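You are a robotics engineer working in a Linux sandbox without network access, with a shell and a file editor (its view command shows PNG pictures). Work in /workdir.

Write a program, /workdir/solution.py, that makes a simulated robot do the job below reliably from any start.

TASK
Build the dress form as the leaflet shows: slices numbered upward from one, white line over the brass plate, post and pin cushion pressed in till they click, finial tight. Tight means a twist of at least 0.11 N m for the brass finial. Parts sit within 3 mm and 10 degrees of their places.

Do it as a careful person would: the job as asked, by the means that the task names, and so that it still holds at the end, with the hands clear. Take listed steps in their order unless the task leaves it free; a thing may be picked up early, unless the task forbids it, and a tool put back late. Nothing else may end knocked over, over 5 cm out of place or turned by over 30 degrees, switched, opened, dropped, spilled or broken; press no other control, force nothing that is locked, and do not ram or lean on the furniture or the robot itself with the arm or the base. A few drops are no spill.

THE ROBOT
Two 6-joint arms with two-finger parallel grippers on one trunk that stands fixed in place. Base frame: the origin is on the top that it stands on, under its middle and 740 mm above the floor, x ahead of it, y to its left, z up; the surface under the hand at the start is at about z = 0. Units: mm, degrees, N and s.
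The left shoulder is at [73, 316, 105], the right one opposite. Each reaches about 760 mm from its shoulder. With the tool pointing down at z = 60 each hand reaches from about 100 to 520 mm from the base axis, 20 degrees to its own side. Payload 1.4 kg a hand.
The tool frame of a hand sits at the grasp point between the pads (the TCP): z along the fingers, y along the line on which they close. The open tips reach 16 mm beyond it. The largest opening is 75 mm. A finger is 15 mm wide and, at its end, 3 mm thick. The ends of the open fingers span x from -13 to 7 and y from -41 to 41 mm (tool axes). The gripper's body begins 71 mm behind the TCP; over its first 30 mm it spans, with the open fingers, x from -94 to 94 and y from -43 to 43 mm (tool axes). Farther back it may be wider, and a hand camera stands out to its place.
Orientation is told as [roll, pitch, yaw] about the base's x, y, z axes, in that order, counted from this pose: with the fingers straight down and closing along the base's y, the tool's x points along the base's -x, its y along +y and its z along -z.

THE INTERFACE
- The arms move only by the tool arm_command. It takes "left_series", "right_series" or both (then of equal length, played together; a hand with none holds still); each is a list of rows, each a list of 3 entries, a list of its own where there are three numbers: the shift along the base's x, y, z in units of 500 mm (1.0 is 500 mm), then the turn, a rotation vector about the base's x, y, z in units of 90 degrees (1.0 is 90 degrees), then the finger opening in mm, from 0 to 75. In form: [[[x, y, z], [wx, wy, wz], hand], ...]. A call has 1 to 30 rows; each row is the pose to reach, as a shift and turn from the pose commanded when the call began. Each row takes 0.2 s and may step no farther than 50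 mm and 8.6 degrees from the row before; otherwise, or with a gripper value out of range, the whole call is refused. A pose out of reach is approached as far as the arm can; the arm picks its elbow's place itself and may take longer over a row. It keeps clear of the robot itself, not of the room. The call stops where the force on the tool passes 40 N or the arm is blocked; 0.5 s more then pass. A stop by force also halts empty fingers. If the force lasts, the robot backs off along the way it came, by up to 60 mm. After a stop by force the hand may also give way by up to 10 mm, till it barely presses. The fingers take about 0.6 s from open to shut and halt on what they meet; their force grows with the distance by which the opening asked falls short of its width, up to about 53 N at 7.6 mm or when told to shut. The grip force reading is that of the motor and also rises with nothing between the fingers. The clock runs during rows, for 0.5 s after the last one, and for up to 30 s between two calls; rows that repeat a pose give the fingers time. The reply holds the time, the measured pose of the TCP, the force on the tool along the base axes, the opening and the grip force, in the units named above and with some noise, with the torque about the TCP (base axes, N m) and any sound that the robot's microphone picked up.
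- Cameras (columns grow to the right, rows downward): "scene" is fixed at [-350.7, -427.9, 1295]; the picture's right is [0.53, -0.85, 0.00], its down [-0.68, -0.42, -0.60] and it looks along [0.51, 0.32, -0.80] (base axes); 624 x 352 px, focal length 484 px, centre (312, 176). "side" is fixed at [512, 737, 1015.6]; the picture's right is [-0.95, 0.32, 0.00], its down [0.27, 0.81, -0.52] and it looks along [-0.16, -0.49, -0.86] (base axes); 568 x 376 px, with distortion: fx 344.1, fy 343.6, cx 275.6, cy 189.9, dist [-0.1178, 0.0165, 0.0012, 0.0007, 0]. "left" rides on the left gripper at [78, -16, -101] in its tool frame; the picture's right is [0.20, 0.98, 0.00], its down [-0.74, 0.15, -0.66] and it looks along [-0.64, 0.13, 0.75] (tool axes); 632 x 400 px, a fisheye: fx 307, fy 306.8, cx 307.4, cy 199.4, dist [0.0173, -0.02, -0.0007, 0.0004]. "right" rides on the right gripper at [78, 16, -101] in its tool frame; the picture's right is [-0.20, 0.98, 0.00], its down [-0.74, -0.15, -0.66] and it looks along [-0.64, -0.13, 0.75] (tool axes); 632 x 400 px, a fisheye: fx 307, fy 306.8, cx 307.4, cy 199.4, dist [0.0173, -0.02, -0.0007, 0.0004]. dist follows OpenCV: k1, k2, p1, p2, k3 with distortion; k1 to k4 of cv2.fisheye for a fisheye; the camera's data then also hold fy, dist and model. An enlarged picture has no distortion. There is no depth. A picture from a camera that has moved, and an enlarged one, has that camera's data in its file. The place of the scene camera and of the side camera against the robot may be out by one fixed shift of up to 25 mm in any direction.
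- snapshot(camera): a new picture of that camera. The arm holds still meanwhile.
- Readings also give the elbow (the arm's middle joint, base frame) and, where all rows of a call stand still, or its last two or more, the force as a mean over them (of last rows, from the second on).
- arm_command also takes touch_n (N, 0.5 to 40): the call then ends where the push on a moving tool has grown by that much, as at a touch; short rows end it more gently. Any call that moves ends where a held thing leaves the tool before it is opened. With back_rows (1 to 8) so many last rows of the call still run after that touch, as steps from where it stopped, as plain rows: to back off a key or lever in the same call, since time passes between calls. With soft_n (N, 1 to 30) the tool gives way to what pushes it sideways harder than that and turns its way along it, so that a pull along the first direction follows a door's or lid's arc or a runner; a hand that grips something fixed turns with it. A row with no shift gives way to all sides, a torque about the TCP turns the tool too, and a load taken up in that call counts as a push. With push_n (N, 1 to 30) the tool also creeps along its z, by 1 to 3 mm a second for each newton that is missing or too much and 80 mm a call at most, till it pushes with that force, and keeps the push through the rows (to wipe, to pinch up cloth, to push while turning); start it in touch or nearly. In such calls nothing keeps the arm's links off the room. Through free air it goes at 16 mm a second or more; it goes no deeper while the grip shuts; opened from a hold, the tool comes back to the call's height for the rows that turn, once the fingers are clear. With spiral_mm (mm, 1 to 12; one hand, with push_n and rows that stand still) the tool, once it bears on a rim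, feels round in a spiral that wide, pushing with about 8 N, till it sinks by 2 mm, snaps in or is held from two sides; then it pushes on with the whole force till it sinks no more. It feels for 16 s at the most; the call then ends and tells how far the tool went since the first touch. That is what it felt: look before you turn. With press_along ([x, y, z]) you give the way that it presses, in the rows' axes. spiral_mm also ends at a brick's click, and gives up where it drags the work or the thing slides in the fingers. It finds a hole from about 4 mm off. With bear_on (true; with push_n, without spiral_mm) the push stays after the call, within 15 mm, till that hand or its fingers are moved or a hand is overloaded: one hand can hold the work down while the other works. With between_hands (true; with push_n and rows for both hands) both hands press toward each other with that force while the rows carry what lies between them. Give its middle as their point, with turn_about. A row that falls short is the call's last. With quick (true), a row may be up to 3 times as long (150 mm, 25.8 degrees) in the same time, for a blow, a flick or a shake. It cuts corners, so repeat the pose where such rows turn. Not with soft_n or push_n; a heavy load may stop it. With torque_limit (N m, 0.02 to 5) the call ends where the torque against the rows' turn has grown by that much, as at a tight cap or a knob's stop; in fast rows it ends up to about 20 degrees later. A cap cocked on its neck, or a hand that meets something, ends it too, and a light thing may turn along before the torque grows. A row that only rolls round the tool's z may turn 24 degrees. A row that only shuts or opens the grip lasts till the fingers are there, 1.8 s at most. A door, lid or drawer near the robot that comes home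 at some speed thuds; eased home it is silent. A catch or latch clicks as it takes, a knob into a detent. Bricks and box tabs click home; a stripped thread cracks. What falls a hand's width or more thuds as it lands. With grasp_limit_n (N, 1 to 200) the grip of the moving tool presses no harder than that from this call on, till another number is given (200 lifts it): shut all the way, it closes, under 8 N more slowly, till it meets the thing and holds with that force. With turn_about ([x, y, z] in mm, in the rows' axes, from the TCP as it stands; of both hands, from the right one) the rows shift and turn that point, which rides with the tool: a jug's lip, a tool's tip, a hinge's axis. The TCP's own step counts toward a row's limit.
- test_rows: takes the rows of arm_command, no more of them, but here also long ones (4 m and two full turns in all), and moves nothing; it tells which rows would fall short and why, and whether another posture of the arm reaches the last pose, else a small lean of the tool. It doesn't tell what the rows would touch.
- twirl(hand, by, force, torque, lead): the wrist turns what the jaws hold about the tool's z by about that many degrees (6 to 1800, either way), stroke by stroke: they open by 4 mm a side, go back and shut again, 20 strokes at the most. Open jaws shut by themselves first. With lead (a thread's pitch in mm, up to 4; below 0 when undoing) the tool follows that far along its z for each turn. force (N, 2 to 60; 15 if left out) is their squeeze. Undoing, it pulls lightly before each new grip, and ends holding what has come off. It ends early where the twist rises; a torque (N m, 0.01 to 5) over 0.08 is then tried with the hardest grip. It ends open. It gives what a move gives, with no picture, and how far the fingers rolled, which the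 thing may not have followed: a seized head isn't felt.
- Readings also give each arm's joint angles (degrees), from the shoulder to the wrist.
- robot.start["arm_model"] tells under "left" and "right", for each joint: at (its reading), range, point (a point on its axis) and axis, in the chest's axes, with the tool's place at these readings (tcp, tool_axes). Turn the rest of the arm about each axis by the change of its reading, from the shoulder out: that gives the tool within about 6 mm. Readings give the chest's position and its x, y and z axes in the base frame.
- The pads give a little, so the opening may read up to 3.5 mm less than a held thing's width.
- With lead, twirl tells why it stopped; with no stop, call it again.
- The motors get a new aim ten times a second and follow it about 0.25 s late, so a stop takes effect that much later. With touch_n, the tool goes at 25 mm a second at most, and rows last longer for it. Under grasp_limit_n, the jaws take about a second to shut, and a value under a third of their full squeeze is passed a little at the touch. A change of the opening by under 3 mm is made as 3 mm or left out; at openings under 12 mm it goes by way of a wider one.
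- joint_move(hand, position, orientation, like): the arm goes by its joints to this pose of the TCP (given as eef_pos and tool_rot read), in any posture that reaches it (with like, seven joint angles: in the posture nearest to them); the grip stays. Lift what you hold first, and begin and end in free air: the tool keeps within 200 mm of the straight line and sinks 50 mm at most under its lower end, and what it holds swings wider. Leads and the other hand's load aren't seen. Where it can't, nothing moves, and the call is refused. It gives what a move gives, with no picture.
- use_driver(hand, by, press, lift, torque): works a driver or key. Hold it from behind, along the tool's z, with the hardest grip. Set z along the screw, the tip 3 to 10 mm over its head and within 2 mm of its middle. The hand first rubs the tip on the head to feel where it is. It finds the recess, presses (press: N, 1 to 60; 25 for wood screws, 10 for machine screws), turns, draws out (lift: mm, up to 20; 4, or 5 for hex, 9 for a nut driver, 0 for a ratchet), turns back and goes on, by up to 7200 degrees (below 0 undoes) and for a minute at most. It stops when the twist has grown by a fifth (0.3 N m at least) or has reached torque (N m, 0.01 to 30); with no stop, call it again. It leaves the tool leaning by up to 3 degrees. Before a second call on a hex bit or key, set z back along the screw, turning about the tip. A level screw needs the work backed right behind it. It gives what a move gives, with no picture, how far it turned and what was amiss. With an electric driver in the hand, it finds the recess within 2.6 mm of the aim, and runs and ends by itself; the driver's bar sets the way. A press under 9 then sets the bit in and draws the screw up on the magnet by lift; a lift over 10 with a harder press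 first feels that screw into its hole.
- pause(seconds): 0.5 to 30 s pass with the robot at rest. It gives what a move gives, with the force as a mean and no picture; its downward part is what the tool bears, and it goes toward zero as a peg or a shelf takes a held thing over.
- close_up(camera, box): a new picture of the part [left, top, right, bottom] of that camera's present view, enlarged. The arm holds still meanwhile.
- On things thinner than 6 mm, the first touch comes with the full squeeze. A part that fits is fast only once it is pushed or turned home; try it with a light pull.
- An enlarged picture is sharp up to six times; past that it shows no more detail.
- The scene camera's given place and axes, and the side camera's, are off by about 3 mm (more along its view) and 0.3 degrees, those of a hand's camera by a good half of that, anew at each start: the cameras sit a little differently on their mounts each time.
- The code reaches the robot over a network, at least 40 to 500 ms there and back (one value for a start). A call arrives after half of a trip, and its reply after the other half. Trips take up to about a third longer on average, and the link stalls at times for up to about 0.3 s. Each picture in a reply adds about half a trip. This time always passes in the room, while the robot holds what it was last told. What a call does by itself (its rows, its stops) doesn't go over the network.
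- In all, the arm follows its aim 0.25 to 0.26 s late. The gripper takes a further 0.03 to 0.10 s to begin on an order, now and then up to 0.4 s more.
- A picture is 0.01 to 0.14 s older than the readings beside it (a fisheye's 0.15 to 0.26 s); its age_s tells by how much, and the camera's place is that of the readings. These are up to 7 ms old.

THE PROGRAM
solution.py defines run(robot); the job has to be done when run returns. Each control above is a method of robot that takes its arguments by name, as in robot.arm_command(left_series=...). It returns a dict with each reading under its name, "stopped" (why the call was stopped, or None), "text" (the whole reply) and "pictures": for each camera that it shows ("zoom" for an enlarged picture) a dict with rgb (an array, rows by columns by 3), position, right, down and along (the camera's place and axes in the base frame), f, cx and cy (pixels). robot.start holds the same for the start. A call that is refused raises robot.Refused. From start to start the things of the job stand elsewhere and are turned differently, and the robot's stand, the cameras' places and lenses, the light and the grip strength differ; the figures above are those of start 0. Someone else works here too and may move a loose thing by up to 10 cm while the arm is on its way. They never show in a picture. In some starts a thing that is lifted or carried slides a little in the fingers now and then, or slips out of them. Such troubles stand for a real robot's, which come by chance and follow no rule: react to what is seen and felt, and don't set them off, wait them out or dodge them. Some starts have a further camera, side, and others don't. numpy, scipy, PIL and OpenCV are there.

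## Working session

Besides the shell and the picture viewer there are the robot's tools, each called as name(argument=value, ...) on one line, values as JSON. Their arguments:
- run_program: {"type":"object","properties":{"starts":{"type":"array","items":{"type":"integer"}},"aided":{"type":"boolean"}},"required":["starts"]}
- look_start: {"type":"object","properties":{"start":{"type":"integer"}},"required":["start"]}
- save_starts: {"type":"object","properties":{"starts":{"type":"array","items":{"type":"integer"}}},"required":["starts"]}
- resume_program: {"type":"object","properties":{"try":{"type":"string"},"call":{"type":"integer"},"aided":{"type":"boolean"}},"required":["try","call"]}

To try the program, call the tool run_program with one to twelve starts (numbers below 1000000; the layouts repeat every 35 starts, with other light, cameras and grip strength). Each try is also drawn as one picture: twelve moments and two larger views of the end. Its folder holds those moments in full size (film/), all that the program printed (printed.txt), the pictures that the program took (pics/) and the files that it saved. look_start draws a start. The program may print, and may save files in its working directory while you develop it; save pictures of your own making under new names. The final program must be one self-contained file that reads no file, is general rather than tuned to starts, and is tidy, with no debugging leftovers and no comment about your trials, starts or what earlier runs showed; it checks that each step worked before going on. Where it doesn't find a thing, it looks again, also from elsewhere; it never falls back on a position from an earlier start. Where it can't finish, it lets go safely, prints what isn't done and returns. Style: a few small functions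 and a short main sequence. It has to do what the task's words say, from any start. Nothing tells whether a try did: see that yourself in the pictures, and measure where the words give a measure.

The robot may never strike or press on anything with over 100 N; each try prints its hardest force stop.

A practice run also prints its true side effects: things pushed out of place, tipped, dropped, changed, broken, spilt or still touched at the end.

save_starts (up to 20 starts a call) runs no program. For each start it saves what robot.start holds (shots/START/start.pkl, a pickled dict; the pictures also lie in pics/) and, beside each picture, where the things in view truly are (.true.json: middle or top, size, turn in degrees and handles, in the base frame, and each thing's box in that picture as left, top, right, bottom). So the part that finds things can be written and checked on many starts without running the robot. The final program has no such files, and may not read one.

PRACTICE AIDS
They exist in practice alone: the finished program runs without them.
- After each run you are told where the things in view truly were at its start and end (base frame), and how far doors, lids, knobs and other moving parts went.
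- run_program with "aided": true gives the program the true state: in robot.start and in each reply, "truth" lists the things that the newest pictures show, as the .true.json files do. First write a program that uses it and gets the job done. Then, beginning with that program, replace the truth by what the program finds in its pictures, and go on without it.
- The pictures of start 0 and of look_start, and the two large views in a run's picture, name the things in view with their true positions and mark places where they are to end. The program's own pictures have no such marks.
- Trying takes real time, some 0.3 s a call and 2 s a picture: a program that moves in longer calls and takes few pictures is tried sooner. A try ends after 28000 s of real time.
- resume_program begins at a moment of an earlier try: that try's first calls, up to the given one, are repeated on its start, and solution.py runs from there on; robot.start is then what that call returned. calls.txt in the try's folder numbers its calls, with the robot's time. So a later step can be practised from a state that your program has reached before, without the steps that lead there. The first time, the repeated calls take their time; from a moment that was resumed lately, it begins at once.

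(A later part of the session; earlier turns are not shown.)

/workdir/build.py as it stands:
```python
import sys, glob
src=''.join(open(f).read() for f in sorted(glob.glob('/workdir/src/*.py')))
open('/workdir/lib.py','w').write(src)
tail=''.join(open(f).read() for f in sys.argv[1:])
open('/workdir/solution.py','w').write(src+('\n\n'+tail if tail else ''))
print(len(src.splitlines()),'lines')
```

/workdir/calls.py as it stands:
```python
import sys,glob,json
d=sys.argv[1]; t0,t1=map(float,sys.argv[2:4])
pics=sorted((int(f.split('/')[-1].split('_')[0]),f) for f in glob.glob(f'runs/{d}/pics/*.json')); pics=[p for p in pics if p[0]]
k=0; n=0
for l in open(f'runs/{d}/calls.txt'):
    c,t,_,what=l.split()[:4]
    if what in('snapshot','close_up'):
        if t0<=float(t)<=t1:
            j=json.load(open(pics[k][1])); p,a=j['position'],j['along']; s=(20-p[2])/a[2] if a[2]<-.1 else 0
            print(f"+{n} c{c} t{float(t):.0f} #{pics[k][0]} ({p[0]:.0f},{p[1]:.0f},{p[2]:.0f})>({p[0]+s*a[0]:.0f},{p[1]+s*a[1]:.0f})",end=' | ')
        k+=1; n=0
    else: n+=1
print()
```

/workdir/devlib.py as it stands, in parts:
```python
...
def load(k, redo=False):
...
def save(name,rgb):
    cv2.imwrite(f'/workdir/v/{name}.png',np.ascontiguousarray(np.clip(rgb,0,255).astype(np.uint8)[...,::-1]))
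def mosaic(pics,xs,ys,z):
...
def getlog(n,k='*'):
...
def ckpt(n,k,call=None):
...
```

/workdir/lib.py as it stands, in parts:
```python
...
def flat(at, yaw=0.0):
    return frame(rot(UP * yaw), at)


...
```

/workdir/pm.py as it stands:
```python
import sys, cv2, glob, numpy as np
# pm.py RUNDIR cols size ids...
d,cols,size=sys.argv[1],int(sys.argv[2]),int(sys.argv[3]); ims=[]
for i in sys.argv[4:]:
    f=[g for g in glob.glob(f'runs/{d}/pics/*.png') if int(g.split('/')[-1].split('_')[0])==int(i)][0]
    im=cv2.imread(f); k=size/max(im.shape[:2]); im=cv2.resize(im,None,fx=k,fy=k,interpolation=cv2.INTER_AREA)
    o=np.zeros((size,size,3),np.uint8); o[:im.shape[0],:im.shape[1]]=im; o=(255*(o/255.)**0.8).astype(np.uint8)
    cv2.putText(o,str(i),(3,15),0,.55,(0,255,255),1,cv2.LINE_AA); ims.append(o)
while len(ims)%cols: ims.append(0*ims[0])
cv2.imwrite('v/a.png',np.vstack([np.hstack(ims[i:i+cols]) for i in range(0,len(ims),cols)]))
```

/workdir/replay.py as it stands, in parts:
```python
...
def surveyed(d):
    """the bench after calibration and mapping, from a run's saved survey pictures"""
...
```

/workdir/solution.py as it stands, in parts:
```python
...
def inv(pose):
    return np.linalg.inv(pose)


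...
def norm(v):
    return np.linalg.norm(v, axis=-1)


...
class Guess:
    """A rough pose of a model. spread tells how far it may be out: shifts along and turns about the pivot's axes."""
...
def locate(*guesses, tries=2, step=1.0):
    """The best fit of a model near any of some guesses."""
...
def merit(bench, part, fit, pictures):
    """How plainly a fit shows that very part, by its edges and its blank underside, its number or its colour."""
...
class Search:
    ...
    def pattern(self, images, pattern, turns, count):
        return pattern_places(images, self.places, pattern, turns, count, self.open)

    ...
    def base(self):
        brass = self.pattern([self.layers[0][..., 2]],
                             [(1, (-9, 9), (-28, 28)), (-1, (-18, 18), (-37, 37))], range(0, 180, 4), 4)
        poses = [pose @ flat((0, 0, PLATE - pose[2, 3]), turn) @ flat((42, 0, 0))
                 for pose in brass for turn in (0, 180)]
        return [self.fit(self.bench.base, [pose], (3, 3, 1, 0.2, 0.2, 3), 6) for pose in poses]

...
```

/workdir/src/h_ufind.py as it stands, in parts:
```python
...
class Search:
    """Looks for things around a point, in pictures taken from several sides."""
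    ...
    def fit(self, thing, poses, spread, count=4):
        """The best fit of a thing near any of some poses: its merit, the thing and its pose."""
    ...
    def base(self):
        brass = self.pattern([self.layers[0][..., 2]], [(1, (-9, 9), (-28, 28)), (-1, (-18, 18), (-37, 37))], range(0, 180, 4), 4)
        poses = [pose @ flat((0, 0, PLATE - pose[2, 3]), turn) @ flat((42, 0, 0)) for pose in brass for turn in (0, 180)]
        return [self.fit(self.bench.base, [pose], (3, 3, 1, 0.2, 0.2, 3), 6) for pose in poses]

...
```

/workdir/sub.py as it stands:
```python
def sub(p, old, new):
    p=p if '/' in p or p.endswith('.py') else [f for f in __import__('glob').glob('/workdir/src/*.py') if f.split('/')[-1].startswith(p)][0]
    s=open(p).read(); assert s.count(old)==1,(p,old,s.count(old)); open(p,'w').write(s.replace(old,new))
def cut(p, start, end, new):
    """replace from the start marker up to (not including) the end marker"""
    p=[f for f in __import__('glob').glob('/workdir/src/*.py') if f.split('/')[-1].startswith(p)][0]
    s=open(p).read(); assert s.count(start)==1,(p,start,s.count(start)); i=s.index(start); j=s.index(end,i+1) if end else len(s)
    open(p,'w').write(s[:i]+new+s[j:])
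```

```bash
cd /workdir && export OMP_NUM_THREADS=1 OPENBLAS_NUM_THREADS=1 && cat > t_101.py <<'E'
from replay import *
b,pics=surveyed('050_start101'); S=Search(b,pics,b.centre,560)
L=S.layers[0]
ims=[np.dstack([np.nan_to_num((L[...,2]-b.wood[2])*150+128)]*3), np.dstack([S.open*200.]*3), mosaic(pics,S.places[0][:,0,0],S.places[0][0,:,1],12)]
save('a',np.vstack([np.hstack(ims[:2]),np.hstack([ims[2],np.dstack([np.nan_to_num((L[...,0]-b.wood[0])*200+128)]*3)])]))
print(S.fit(b.base,[flat((322,338,10),y) for y in (-10,0,10)],(8,8,1,.2,.2,3),6))
E
python3 t_101.py | tail -5 | cut -c1-200
```

```text
       [0., 0., 1., 0.],
       [0., 0., 0., 1.]]), discs=[(6, 15.5), (14, 15.5), (22, 15.5)], number=0, rests=(0,), tints=(), pose=None, mounted=False, former=None, hints=[], tried=[], missed=[]), array([[  1.  ,   0.01,  -0
       [ -0.01,   1.  ,  -0.  , 338.29],
       [  0.  ,   0.  ,   1.  ,   9.11],
       [  0.  ,   0.  ,   0.  ,   1.  ]]))
```

View /workdir/v/a.png

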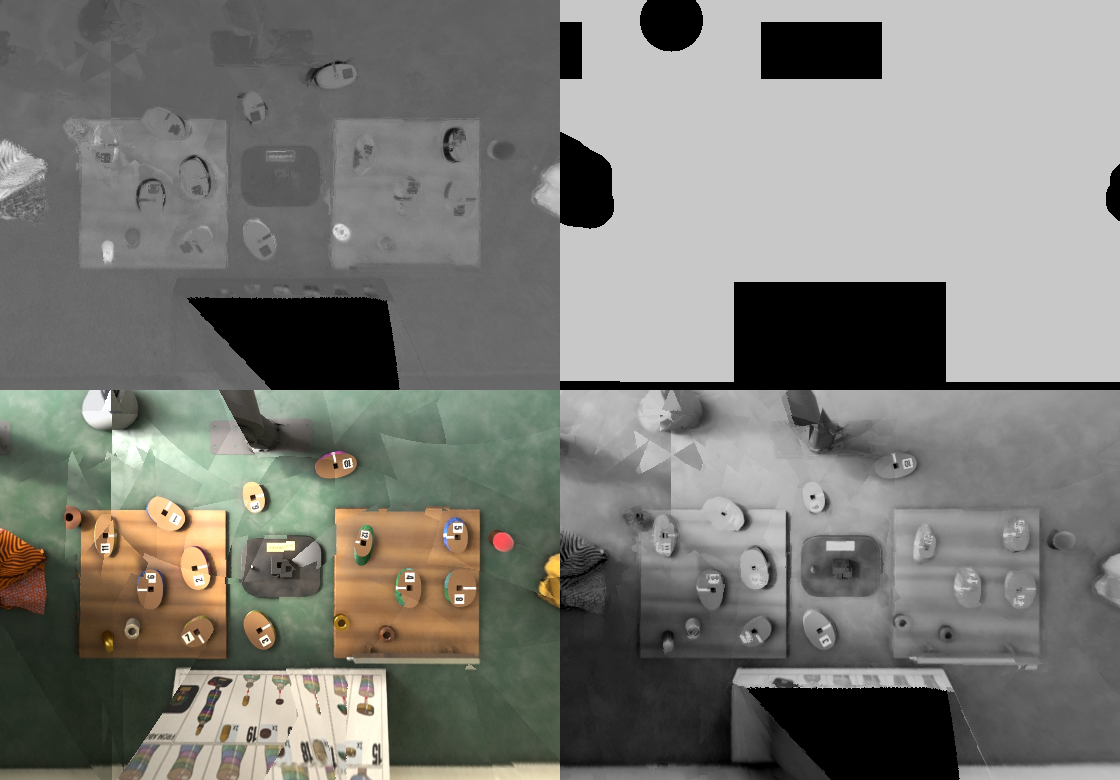

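```bash
cd /workdir && export OMP_NUM_THREADS=1 OPENBLAS_NUM_THREADS=1 && cat > e1.py <<'E'
from sub import *
sub('h_ufind','''        brass = self.pattern([self.layers[0][..., 2]], [(1, (-9, 9), (-28, 28)), (-1, (-18, 18), (-37, 37))], range(0, 180, 4), 4)
''','''        """Fits of the base by its brass plate, which is yellow or, in a glare, just bright."""
        plate = [(1, (-9, 9), (-28, 28)), (-1, (-18, 18), (-37, 37))]
        brass = [pose for image in (self.layers[0][..., 2], self.brightness[0]) for pose in self.pattern([image], plate, range(0, 180, 4), 4)]
''')
E
python3 e1.py; python3 build.py; cp best_050.py solution.py; cat > t_seat.py <<'E'
from devlib import *
import sys
out=[]
for n,k in eval(sys.argv[2]):
    b=ckpt(n,k); names=[p.name for p in b.parts]; last={}
    for t,p,m in getlog(n,k):
        if t=='seat' and m['part']!='finial' and max(m['merit'],m['score']-.05)>.4 and abs(m['was'][2,3]-(b.base.pose@b.parts[names.index(m['part'])].seat)[2,3])<3: last[m['part']]=(p,m)
    for name,(p,m) in last.items():
        i=names.index(name); base=m['was']@inv(b.parts[i].seat); row=[]
        for j in (i-1,i,i+1):
            q=b.parts[j]
            if j<2 or q is b.finial: row.append((np.nan,)*4); continue
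            pose=base@q.seat; fit=locate(Guess(q,pose,[p],(2.5,2.5,3,1,1,2 if q.number else .1)))
            row.append((fit.score,merit(b,q,fit,[p]),(fit.pose-pose)[2,3],norm((fit.pose-pose)[:2,3])))
        out.append((k,name,row))
pickle.dump(out,open(f'/tmp/seat{sys.argv[1]}.pkl','wb'))
E
(python3 t_seat.py 0 "[(44,k) for k in (20,21,22,23,24,26,27,28)]" > /tmp/s0.txt 2>&1 &); time python3 t_seat.py 1 "[(44,29)]+[(39,k) for k in (7,9,10,11,16,4)]"; python3 replay.py 050_start101 | sort -r | head -4 | cut -c1-60; sleep 3; cat /tmp/s0.txt; cat > t_seat2.py <<'E'
import pickle,numpy as np
np.set_printoptions(precision=2,suppress=True,linewidth=200)
D=pickle.load(open('/tmp/seat0.pkl','rb'))+pickle.load(open('/tmp/seat1.pkl','rb'))
names=['collar','stem']+[f'slice {i}' for i in range(1,13)]+['neck','neck ring']
v=lambda r: np.maximum(r[...,1],r[...,0]-.05)
rng=lambda a: f"{np.min(a):5.2f}..{np.max(a):5.2f}"
for a,n in zip([None]+names,names):
    P=np.array([r for k,m,r in D if m==n]); s=f"{n:9} there: value {rng(v(P[:,1]))} below {rng(v(P[:,0]))} diff {rng(v(P[:,1])-v(P[:,0]))} xy<{P[:,1,3].max():.1f} z<{np.abs(P[:,1,2]).max():.1f}"
    if a:
        N=np.array([r for k,m,r in D if m==a]); s+=f" | absent: value {rng(v(N[:,2]))} diff {rng(v(N[:,2])-v(N[:,1]))} passes {((v(N[:,2])>.4)&(np.abs(N[:,2,2])<5)).sum()}/{len(N)}"
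    print(s)
E
python3 t_seat2.py
```

```text
2681 lines
050_start101 [348.97 338.34   0.  ] [array([-0.51,  1.05, -0
0.54 [313.97 338.1    9.28] 0
0.19 [333.56 897.36   9.85] 136
0.19 [230.62 338.07   9.94] 180
collar    there: value  0.58.. 0.77 below   nan..  nan diff   nan..  nan xy<2.7 z<2.4
stem      there: value  0.48.. 0.74 below  0.46.. 0.56 diff  0.02.. 0.21 xy<3.7 z<2.6 | absent: value  0.17.. 0.28 diff -0.59..-0.33 passes 0/15
slice 1   there: value  0.51.. 1.04 below  0.25.. 0.39 diff  0.20.. 0.76 xy<3.0 z<4.8 | absent: value  0.04.. 0.17 diff -0.66..-0.40 passes 0/15
slice 2   there: value  0.59.. 1.15 below  0.23.. 0.34 diff  0.32.. 0.86 xy<2.2 z<2.0 | absent: value  0.14.. 0.53 diff -0.81..-0.20 passes 0/15
slice 3   there: value  0.59.. 1.08 below  0.24.. 0.43 diff  0.30.. 0.73 xy<3.5 z<2.5 | absent: value  0.13.. 0.52 diff -0.79..-0.42 passes 0/15
slice 4   there: value  0.47.. 1.11 below  0.29.. 0.43 diff  0.14.. 0.70 xy<3.4 z<1.9 | absent: value  0.17.. 0.33 diff -0.87..-0.31 passes 0/15
slice 5   there: value  0.56.. 1.10 below  0.30.. 0.46 diff  0.24.. 0.67 xy<3.1 z<1.8 | absent: value  0.16.. 0.32 diff -0.85..-0.29 passes 0/15
slice 6   there: value  0.53.. 1.04 below  0.30.. 0.48 diff  0.16.. 0.63 xy<3.6 z<1.5 | absent: value  0.17.. 0.54 diff -0.80..-0.32 passes 0/15
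slice 7   there: value  0.57.. 1.07 below  0.28.. 0.42 diff  0.18.. 0.75 xy<3.0 z<1.6 | absent: value  0.18.. 0.29 diff -0.82..-0.32 passes 0/15
slice 8   there: value  0.62.. 1.12 below  0.29.. 0.41 diff  0.22.. 0.76 xy<2.7 z<1.2 | absent: value  0.14.. 0.29 diff -0.87..-0.37 passes 0/15
slice 9   there: value  0.61.. 1.10 below  0.23.. 0.42 diff  0.20.. 0.87 xy<3.4 z<1.1 | absent: value  0.15.. 0.28 diff -0.89..-0.44 passes 0/15
slice 10  there: value  0.63.. 1.13 below  0.26.. 0.46 diff  0.29.. 0.83 xy<1.9 z<1.0 | absent: value  0.15.. 0.32 diff -0.86..-0.43 passes 0/15
slice 11  there: value  0.68.. 1.14 below  0.32.. 0.43 diff  0.28.. 0.76 xy<2.5 z<1.0 | absent: value  0.13.. 0.32 diff -0.88..-0.50 passes 0/15
slice 12  there: value  0.43.. 1.12 below  0.35.. 0.50 diff  0.01.. 0.70 xy<1.8 z<0.8 | absent: value  0.15.. 0.35 diff -0.91..-0.45 passes 0/15
neck      there: value  0.44.. 0.76 below  0.26.. 0.68 diff -0.08.. 0.19 xy<2.9 z<0.9 | absent: value  0.12.. 0.28 diff -0.94..-0.21 passes 0/15
neck ring there: value  0.44.. 0.76 below  0.31.. 0.69 diff -0.05.. 0.30 xy<1.3 z<0.7 | absent: value  0.01.. 0.31 diff -0.57..-0.33 passes 0/15
real	0m20.452s
user	0m18.355s
sys	0m1.088s
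```

```bash
cd /workdir && python3 calls.py 050_start87 1750 2200 | sed 's/>([-0-9,]*)//g; s/ c[0-9]*//g'
```

```text
+9 t1754 #1133 (225,616,180) | +1 t1760 #1135 (213,16,265) | +1 t1767 #1138 (208,366,331) | +0 t1768 #1139 (208,366,331) | +2 t1776 #1142 (127,330,265) | +1 t1781 #1144 (137,514,171) | +2 t1792 #1147 (357,213,169) | +2 t1803 #1150 (220,628,148) | +2 t1832 #1153 (378,220,244) | +1 t1838 #1155 (110,292,260) | +2 t1848 #1158 (364,393,267) | +1 t1856 #1160 (88,446,218) | +2 t1877 #1164 (394,518,267) | +1 t1884 #1166 (184,366,263) | +1 t1890 #1168 (272,652,245) | +1 t1896 #1170 (70,536,218) | +0 t1909 #1171 (70,536,218) | +2 t1918 #1174 (368,547,269) | +2 t1928 #1177 (247,685,245) | +1 t1935 #1179 (200,372,262) | +0 t1941 #1180 (200,372,262) | +0 t1942 #1181 (200,372,262) | +0 t1942 #1182 (200,372,262) | +0 t1943 #1183 (200,372,262) | +1 t1950 #1185 (304,337,260) | +1 t1955 #1187 (442,180,204) | +1 t1963 #1189 (387,499,171) | +2 t1974 #1193 (560,302,206) | +2 t2006 #1196 (96,572,275) | +1 t2014 #1198 (190,403,240) | +1 t2019 #1200 (-24,458,213) | +2 t2027 #1203 (242,540,190) | +1 t2041 #1205 (414,398,206) | +1 t2047 #1207 (272,592,218) | +1 t2054 #1209 (509,296,126) | +2 t2064 #1212 (236,667,112) | +2 t2081 #1216 (335,88,270) | +1 t2087 #1218 (124,236,261) | +1 t2091 #1220 (315,291,235) | +1 t2098 #1222 (170,22,188) | +1 t2121 #1224 (271,516,259) | +1 t2126 #1226 (94,624,222) | +1 t2131 #1228 (406,528,171) | +1 t2138 #1230 (77,736,93) | +1 t2155 #1232 (270,274,259) | +1 t2161 #1234 (500,365,210) | +2 t2171 #1237 (518,140,199) | +2 t2181 #1240 (387,499,189) | +1 t2199 #1243 (166,184,215) | 
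```

```bash
cd /workdir && python3 calls.py 050_start87 1530 1755 | sed 's/>([-0-9,]*)//g'
```

```text
+16 c939 t1533 #999 (112,66,105) | +2 c942 t1545 #1002 (251,322,325) | +3 c946 t1548 #1006 (251,324,311) | +0 c947 t1549 #1007 (208,15,284) | +6 c954 t1556 #1014 (208,15,284) | +3 c958 t1564 #1018 (174,648,122) | +8 c967 t1575 #1027 (175,649,118) | +5 c973 t1592 #1034 (189,590,181) | +1 c975 t1598 #1036 (211,16,237) | +1 c977 t1606 #1038 (221,337,305) | +4 c982 t1619 #1043 (315,248,107) | +11 c994 t1634 #1055 (320,248,108) | +2 c997 t1644 #1058 (226,360,331) | +5 c1003 t1651 #1064 (225,359,317) | +0 c1004 t1651 #1065 (212,20,285) | +6 c1011 t1658 #1072 (224,358,314) | +0 c1012 t1658 #1073 (212,20,285) | +11 c1024 t1672 #1085 (212,20,285) | +1 c1026 t1674 #1087 (206,350,329) | +5 c1032 t1684 #1094 (36,462,105) | +6 c1039 t1694 #1101 (36,460,104) | +1 c1041 t1700 #1103 (225,364,329) | +4 c1046 t1704 #1108 (226,361,314) | +0 c1047 t1705 #1109 (212,20,285) | +11 c1059 t1718 #1121 (212,20,285) | +1 c1061 t1720 #1123 (207,352,345) | +9 c1071 t1754 #1133 (225,616,180) | 
```

```bash
cd /workdir && ls src && grep -n "def on_post" -A75 src/j_job.py && grep -n "def mount_on_post" -A70 src/j_job.py && grep -n "def settled" -A25 src/j_job.py
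```

```text
a_geom.py
b_pic.py
c_arm.py
d_cal.py
e_fit.py
f_things.py
g_bench.py
h_table.py
h_ufind.py
h_view.py
i_handle.py
j_job.py
k_main.py
361:def on_post(bench, arm, part, height):
362-    """Looks from the side for a part on the post, at about a height over the base. Returns its pose or None."""
363-    pose = bench.base.pose @ places_for(part, height)[0]
364-    point = apply(pose, UP * part.height)
365-    viewpoint(bench, arm, around(point, 25), lambda sights, distances: distances / 250 + 2 * np.abs(sights[:, 2] - 0.65))
366-    post = apply(bench.base.pose, box((-5, 5), (-5, 5), (height + part.height, POST)).reshape(-1, 3))
367-    picture = arm.close_up(point, part.radius + 18)
368-    picture.pose = shifted(picture.pose, bench.discord * (arm is not bench.builder))
369-    picture = picture.without([post, *bench.other(arm).hulls], 0.5)
370-    guess = Guess(part, pose, [picture], (2.5, 2.5, 3, 1, 1, 2 if part.number else 0.1))
371-    seated = height == part.seat[2, 3]
372-    fit = locate(guess) if seated else locate_widely(guess, itertools.product((0, 12, -12), (0, 12, -12), (0,)), (3, 3, 5, 6, 6, 6))
373-    value = merit(bench, part, fit, [picture])
374-    trace("seat", picture, part=part.name, pose=fit.pose, score=fit.score, was=pose, merit=value)
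375-    enough = 0.46 if seated and height > SHOULDER_AT - 10 else 0.4
376-    return fit.pose if max(value, fit.score - 0.05) > enough and abs((fit.pose - pose)[2, 3]) < (5 if seated else 12) else None
377-
378-
379-def shake_down(bench, part, turn):
380-    """Jiggles a part that has caught on the post's shoulder between loose fingers. Tells if they found it there."""
381-    part.pose = bench.base.pose @ places_for(part, SHOULDER_AT)[0]
382-    arm, point = free_arm(bench, bench.base.pose[:3, 3]), apply(part.pose, UP * part.height / 2)
383-    radial = heading(point - arm.foot)
384-    hand = pinch(point, radial + (wrap(heading(part.pose[:3, 1]) - radial, 180) if part.number else turn), 50, 7)
385-    arm.grip(75)
386-    bench.move(arm, backed(hand, 45))
387-    arm.line(hand, step=6, rest=1)
388-    arm.settle(hand)
389-    gap = arm.grip(0, 6)
390-    trace("shake", arm, off=(arm.pose - hand)[:3, 3])
391-    if gap > 20:
392-        arm.reckon()
393-        arm.grip(gap + 5)
394-        wiggle(arm, point, 5)
395-    arm.grip(75)
396-    arm.line(backed(hand, 45), rest=1)
397-    return gap > 20
398-
399-
400-def settled(bench, part):
401-    """Tells if a part sits in its place on the post; one that has caught on the shoulder is shaken down first."""
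402-    builder = bench.builder
403-    for turn in (30, -30, 0, 40, -40):
404-        if any(on_post(bench, arm, part, part.seat[2, 3]) is not None for arm in (bench.other(builder), builder)):
405-            return True
406-        if part.pose is None:
407-            part.pose = on_post(bench, builder, part, SHOULDER_AT)
408-        if part.pose is None or not shake_down(bench, part, turn):
409-            break
410-    part.hints.append((0.3, bench.base.middle * [1, 1, 0], 150))
411-    part.pose = None
412-    return False
413-
414-
415-def mount_on_post(bench, part):
416-    """Threads a part on the post, unless it has got there already after it left the hand."""
417-    if not (part.pose is None and part.tried and settled(bench, part)):
418-        insert(bench, part, over_post)
419-        part.pose = bench.base.pose @ part.seat
420-        if not settled(bench, part):
421-            raise Failed(f"the {part.name} is not in its place")
422-
423-
424-def finial_gap(bench, arm):
425-    """Measures the finial on the tip. Returns its height over the neck ring."""
426-    finial, ring = bench.finial, bench.parts[-2]
427-    picture = arm.close_up(finial.middle - 6 * UP, 40)
428-    fit = locate_widely(Guess(finial, flat(finial.pose[:3, 3]), [picture], (2, 2, 2, 0.3, 0.3, 0.1)), [(0, 0, 0)], (9, 9, 1, 0.3, 0.3, 0.1))
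429-    trace("finial", picture, part="finial", pose=fit.pose, score=fit.score, was=flat(finial.pose[:3, 3]))
430-    if fit.score < 0.4:
431-        finial.lose()
432-        raise Failed("the finial is not on the tip")
433-    finial.pose = fit.pose
434-    below = locate(Guess(ring, flat([*fit.pose[:2, 3], ring.pose[2, 3]]), [picture.without([finial.points], 0.5)], (0.5, 0.5, 2, 0.3, 0.3, 0.1)))
435-    return (fit.pose - below.pose)[2, 3] - ring.height
436-
415:def mount_on_post(bench, part):
416-    """Threads a part on the post, unless it has got there already after it left the hand."""
417-    if not (part.pose is None and part.tried and settled(bench, part)):
418-        insert(bench, part, over_post)
419-        part.pose = bench.base.pose @ part.seat
420-        if not settled(bench, part):
421-            raise Failed(f"the {part.name} is not in its place")
422-
423-
424-def finial_gap(bench, arm):
425-    """Measures the finial on the tip. Returns its height over the neck ring."""
426-    finial, ring = bench.finial, bench.parts[-2]
427-    picture = arm.close_up(finial.middle - 6 * UP, 40)
428-    fit = locate_widely(Guess(finial, flat(finial.pose[:3, 3]), [picture], (2, 2, 2, 0.3, 0.3, 0.1)), [(0, 0, 0)], (9, 9, 1, 0.3, 0.3, 0.1))
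429-    trace("finial", picture, part="finial", pose=fit.pose, score=fit.score, was=flat(finial.pose[:3, 3]))
430-    if fit.score < 0.4:
431-        finial.lose()
432-        raise Failed("the finial is not on the tip")
433-    finial.pose = fit.pose
434-    below = locate(Guess(ring, flat([*fit.pose[:2, 3], ring.pose[2, 3]]), [picture.without([finial.points], 0.5)], (0.5, 0.5, 2, 0.3, 0.3, 0.1)))
435-    return (fit.pose - below.pose)[2, 3] - ring.height
436-
437-
438-def swing_range(bench, arm, hand):
439-    """The angles between which the hand can swing about the post's axis."""
440-    angles, room = np.arange(-52, 53, 4.0), bench.room(arm, *bench.parts[-3:], bench.post)
441-    poses = np.array([turned(hand, UP * angle, bench.finial.middle) for angle in angles])
442-    free = (room.margin(poses, 36) >= 8) & (strain(arm, poses) + strain(arm, shifted(poses, -10 * UP)) < 2)
443-    stretches, _ = ndimage.label(free)
444-    angles = angles[stretches == stretches[len(angles) // 2]]
445-    if not free[len(free) // 2] or np.ptp(angles) < 30:
446-        raise Failed("no room to turn the finial")
447-    return angles.min(), angles.max()
448-
449-
450-def swing(arm, hand, axis, end, **options):
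451-    """Swings the hand about an upright axis to an angle from a pose."""
452-    start = wrap(heading(arm.pose[:3, 1]) - heading(hand[:3, 1]))
453-    angles = np.linspace(start, end, int(abs(end - start) / (4 if options else 7)) + 2)[1:]
454-    arm.reckon()
455-    return arm.follow([turned(hand, UP * angle, axis) for angle in angles], rest=2, **options)
456-
457-
458-def stroke(arm, hand, axis, start, end, torque):
459-    """Turns the finial by one stroke. Tells if that was ended by the torque."""
460-    swing(arm, hand, axis, start)
461-    arm.settle(turned(hand, UP * start, axis), 1.2, 3)
462-    arm.grip(0, 40)
463-    stopped = swing(arm, shifted(hand, -0.5 * UP), axis, end, torque_limit=torque)
464-    trace("swing", arm, a=wrap(heading(arm.pose[:3, 1]) - heading(hand[:3, 1])), T=100 * arm.value("wrist_torque"), stopped=str(stopped))
465-    arm.grip(36)
466-    return "torque" in str(stopped)
467-
468-
469-def mount_finial(bench, finial):
470-    """Sets the finial on the tip and screws it down till two strokes in a row end at the torque."""
471-    if finial.tried and finial.last_pose[2, 3] > POST / 2:
472-        finial.pose = on_post(bench, bench.builder, finial, finial.last_pose[2, 3] - bench.base.pose[2, 3])
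473-    if finial.pose is None or finial.pose[2, 3] < POST / 2:
474-        insert(bench, finial, onto_tip)
475-    arm, stops = free_arm(bench, finial.middle), 0
476-
477-    def hand():
478-        return pinch(apply(finial.pose, UP * 9), heading(finial.middle - arm.foot), 65, 6)
479-
480-    arm.grip(36)
481-    bench.move(arm, backed(hand(), 45))
482-    finial_gap(bench, arm)
483-    low, high = swing_range(bench, arm, hand())
484-    arm.line(hand(), step=8, rest=1)
485-    try:
400:def settled(bench, part):
401-    """Tells if a part sits in its place on the post; one that has caught on the shoulder is shaken down first."""
402-    builder = bench.builder
403-    for turn in (30, -30, 0, 40, -40):
404-        if any(on_post(bench, arm, part, part.seat[2, 3]) is not None for arm in (bench.other(builder), builder)):
405-            return True
406-        if part.pose is None:
407-            part.pose = on_post(bench, builder, part, SHOULDER_AT)
408-        if part.pose is None or not shake_down(bench, part, turn):
409-            break
410-    part.hints.append((0.3, bench.base.middle * [1, 1, 0], 150))
411-    part.pose = None
412-    return False
413-
414-
415-def mount_on_post(bench, part):
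416-    """Threads a part on the post, unless it has got there already after it left the hand."""
417-    if not (part.pose is None and part.tried and settled(bench, part)):
418-        insert(bench, part, over_post)
419-        part.pose = bench.base.pose @ part.seat
420-        if not settled(bench, part):
421-            raise Failed(f"the {part.name} is not in its place")
422-
423-
424-def finial_gap(bench, arm):
425-    """Measures the finial on the tip. Returns its height over the neck ring."""
```

```bash
cd /workdir && export OMP_NUM_THREADS=1 OPENBLAS_NUM_THREADS=1 && python3 pm.py 050_start87 4 310 1036 1038 1085 1087; ls; cat t_seat2.py
```

```text
__pycache__
ba.py
best_048.py
best_050.py
build.py
calls.py
data
dev
devlib.py
e1.py
final.py
fitm.py
kin.py
lib.py
meas.py
meas2.py
meas3.py
meas4.py
meas5.py
meas6.py
mock.py
mock2.py
mockall.py
mockck.py
mockdev.py
mockdrop.py
mont.py
pics
pm.py
replay.py
runs
sfm.py
shots
solution.py
src
start0
stats.py
sub.py
t1.py
t2.py
t3.py
t4.py
t5.py
t6.py
t7.py
t8.py
t9.py
t_101.py
t_34.py
t_34b.py
t_5.py
t_ar.py
t_b.py
t_b2.py
t_bias.py
t_c2.py
t_cov.py
t_cu.py
t_db.py
t_ends.py
t_f.py
t_f2.py
t_fin.py
t_flip.py
t_g.py
t_h.py
t_held.py
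t_in.py
t_keep.py
t_lf.py
t_lost.py
t_ls.py
t_ls2.py
t_ls3.py
t_ls4.py
t_m.py
t_m5.py
t_map.py
t_mc.py
t_mem.py
t_nip.py
t_o.py
t_pl.py
t_plan2.py
t_post.py
t_press.py
t_prof.py
t_reach.py
t_s.py
t_s12.py
t_s2.py
t_sb.py
t_seat.py
t_seat2.py
t_side.py
t_sm.py
t_survey.py
t_tip.py
t_why.py
t_x.py
t_x2.py
t_z.py
tr.sh
truth.py
v
wrap.py
import pickle,numpy as np
np.set_printoptions(precision=2,suppress=True,linewidth=200)
D=pickle.load(open('/tmp/seat0.pkl','rb'))+pickle.load(open('/tmp/seat1.pkl','rb'))
names=['collar','stem']+[f'slice {i}' for i in range(1,13)]+['neck','neck ring']
v=lambda r: np.maximum(r[...,1],r[...,0]-.05)
rng=lambda a: f"{np.min(a):5.2f}..{np.max(a):5.2f}"
for a,n in zip([None]+names,names):
    P=np.array([r for k,m,r in D if m==n]); s=f"{n:9} there: value {rng(v(P[:,1]))} below {rng(v(P[:,0]))} diff {rng(v(P[:,1])-v(P[:,0]))} xy<{P[:,1,3].max():.1f} z<{np.abs(P[:,1,2]).max():.1f}"
    if a:
        N=np.array([r for k,m,r in D if m==a]); s+=f" | absent: value {rng(v(N[:,2]))} diff {rng(v(N[:,2])-v(N[:,1]))} passes {((v(N[:,2])>.4)&(np.abs(N[:,2,2])<5)).sum()}/{len(N)}"
    print(s)
```

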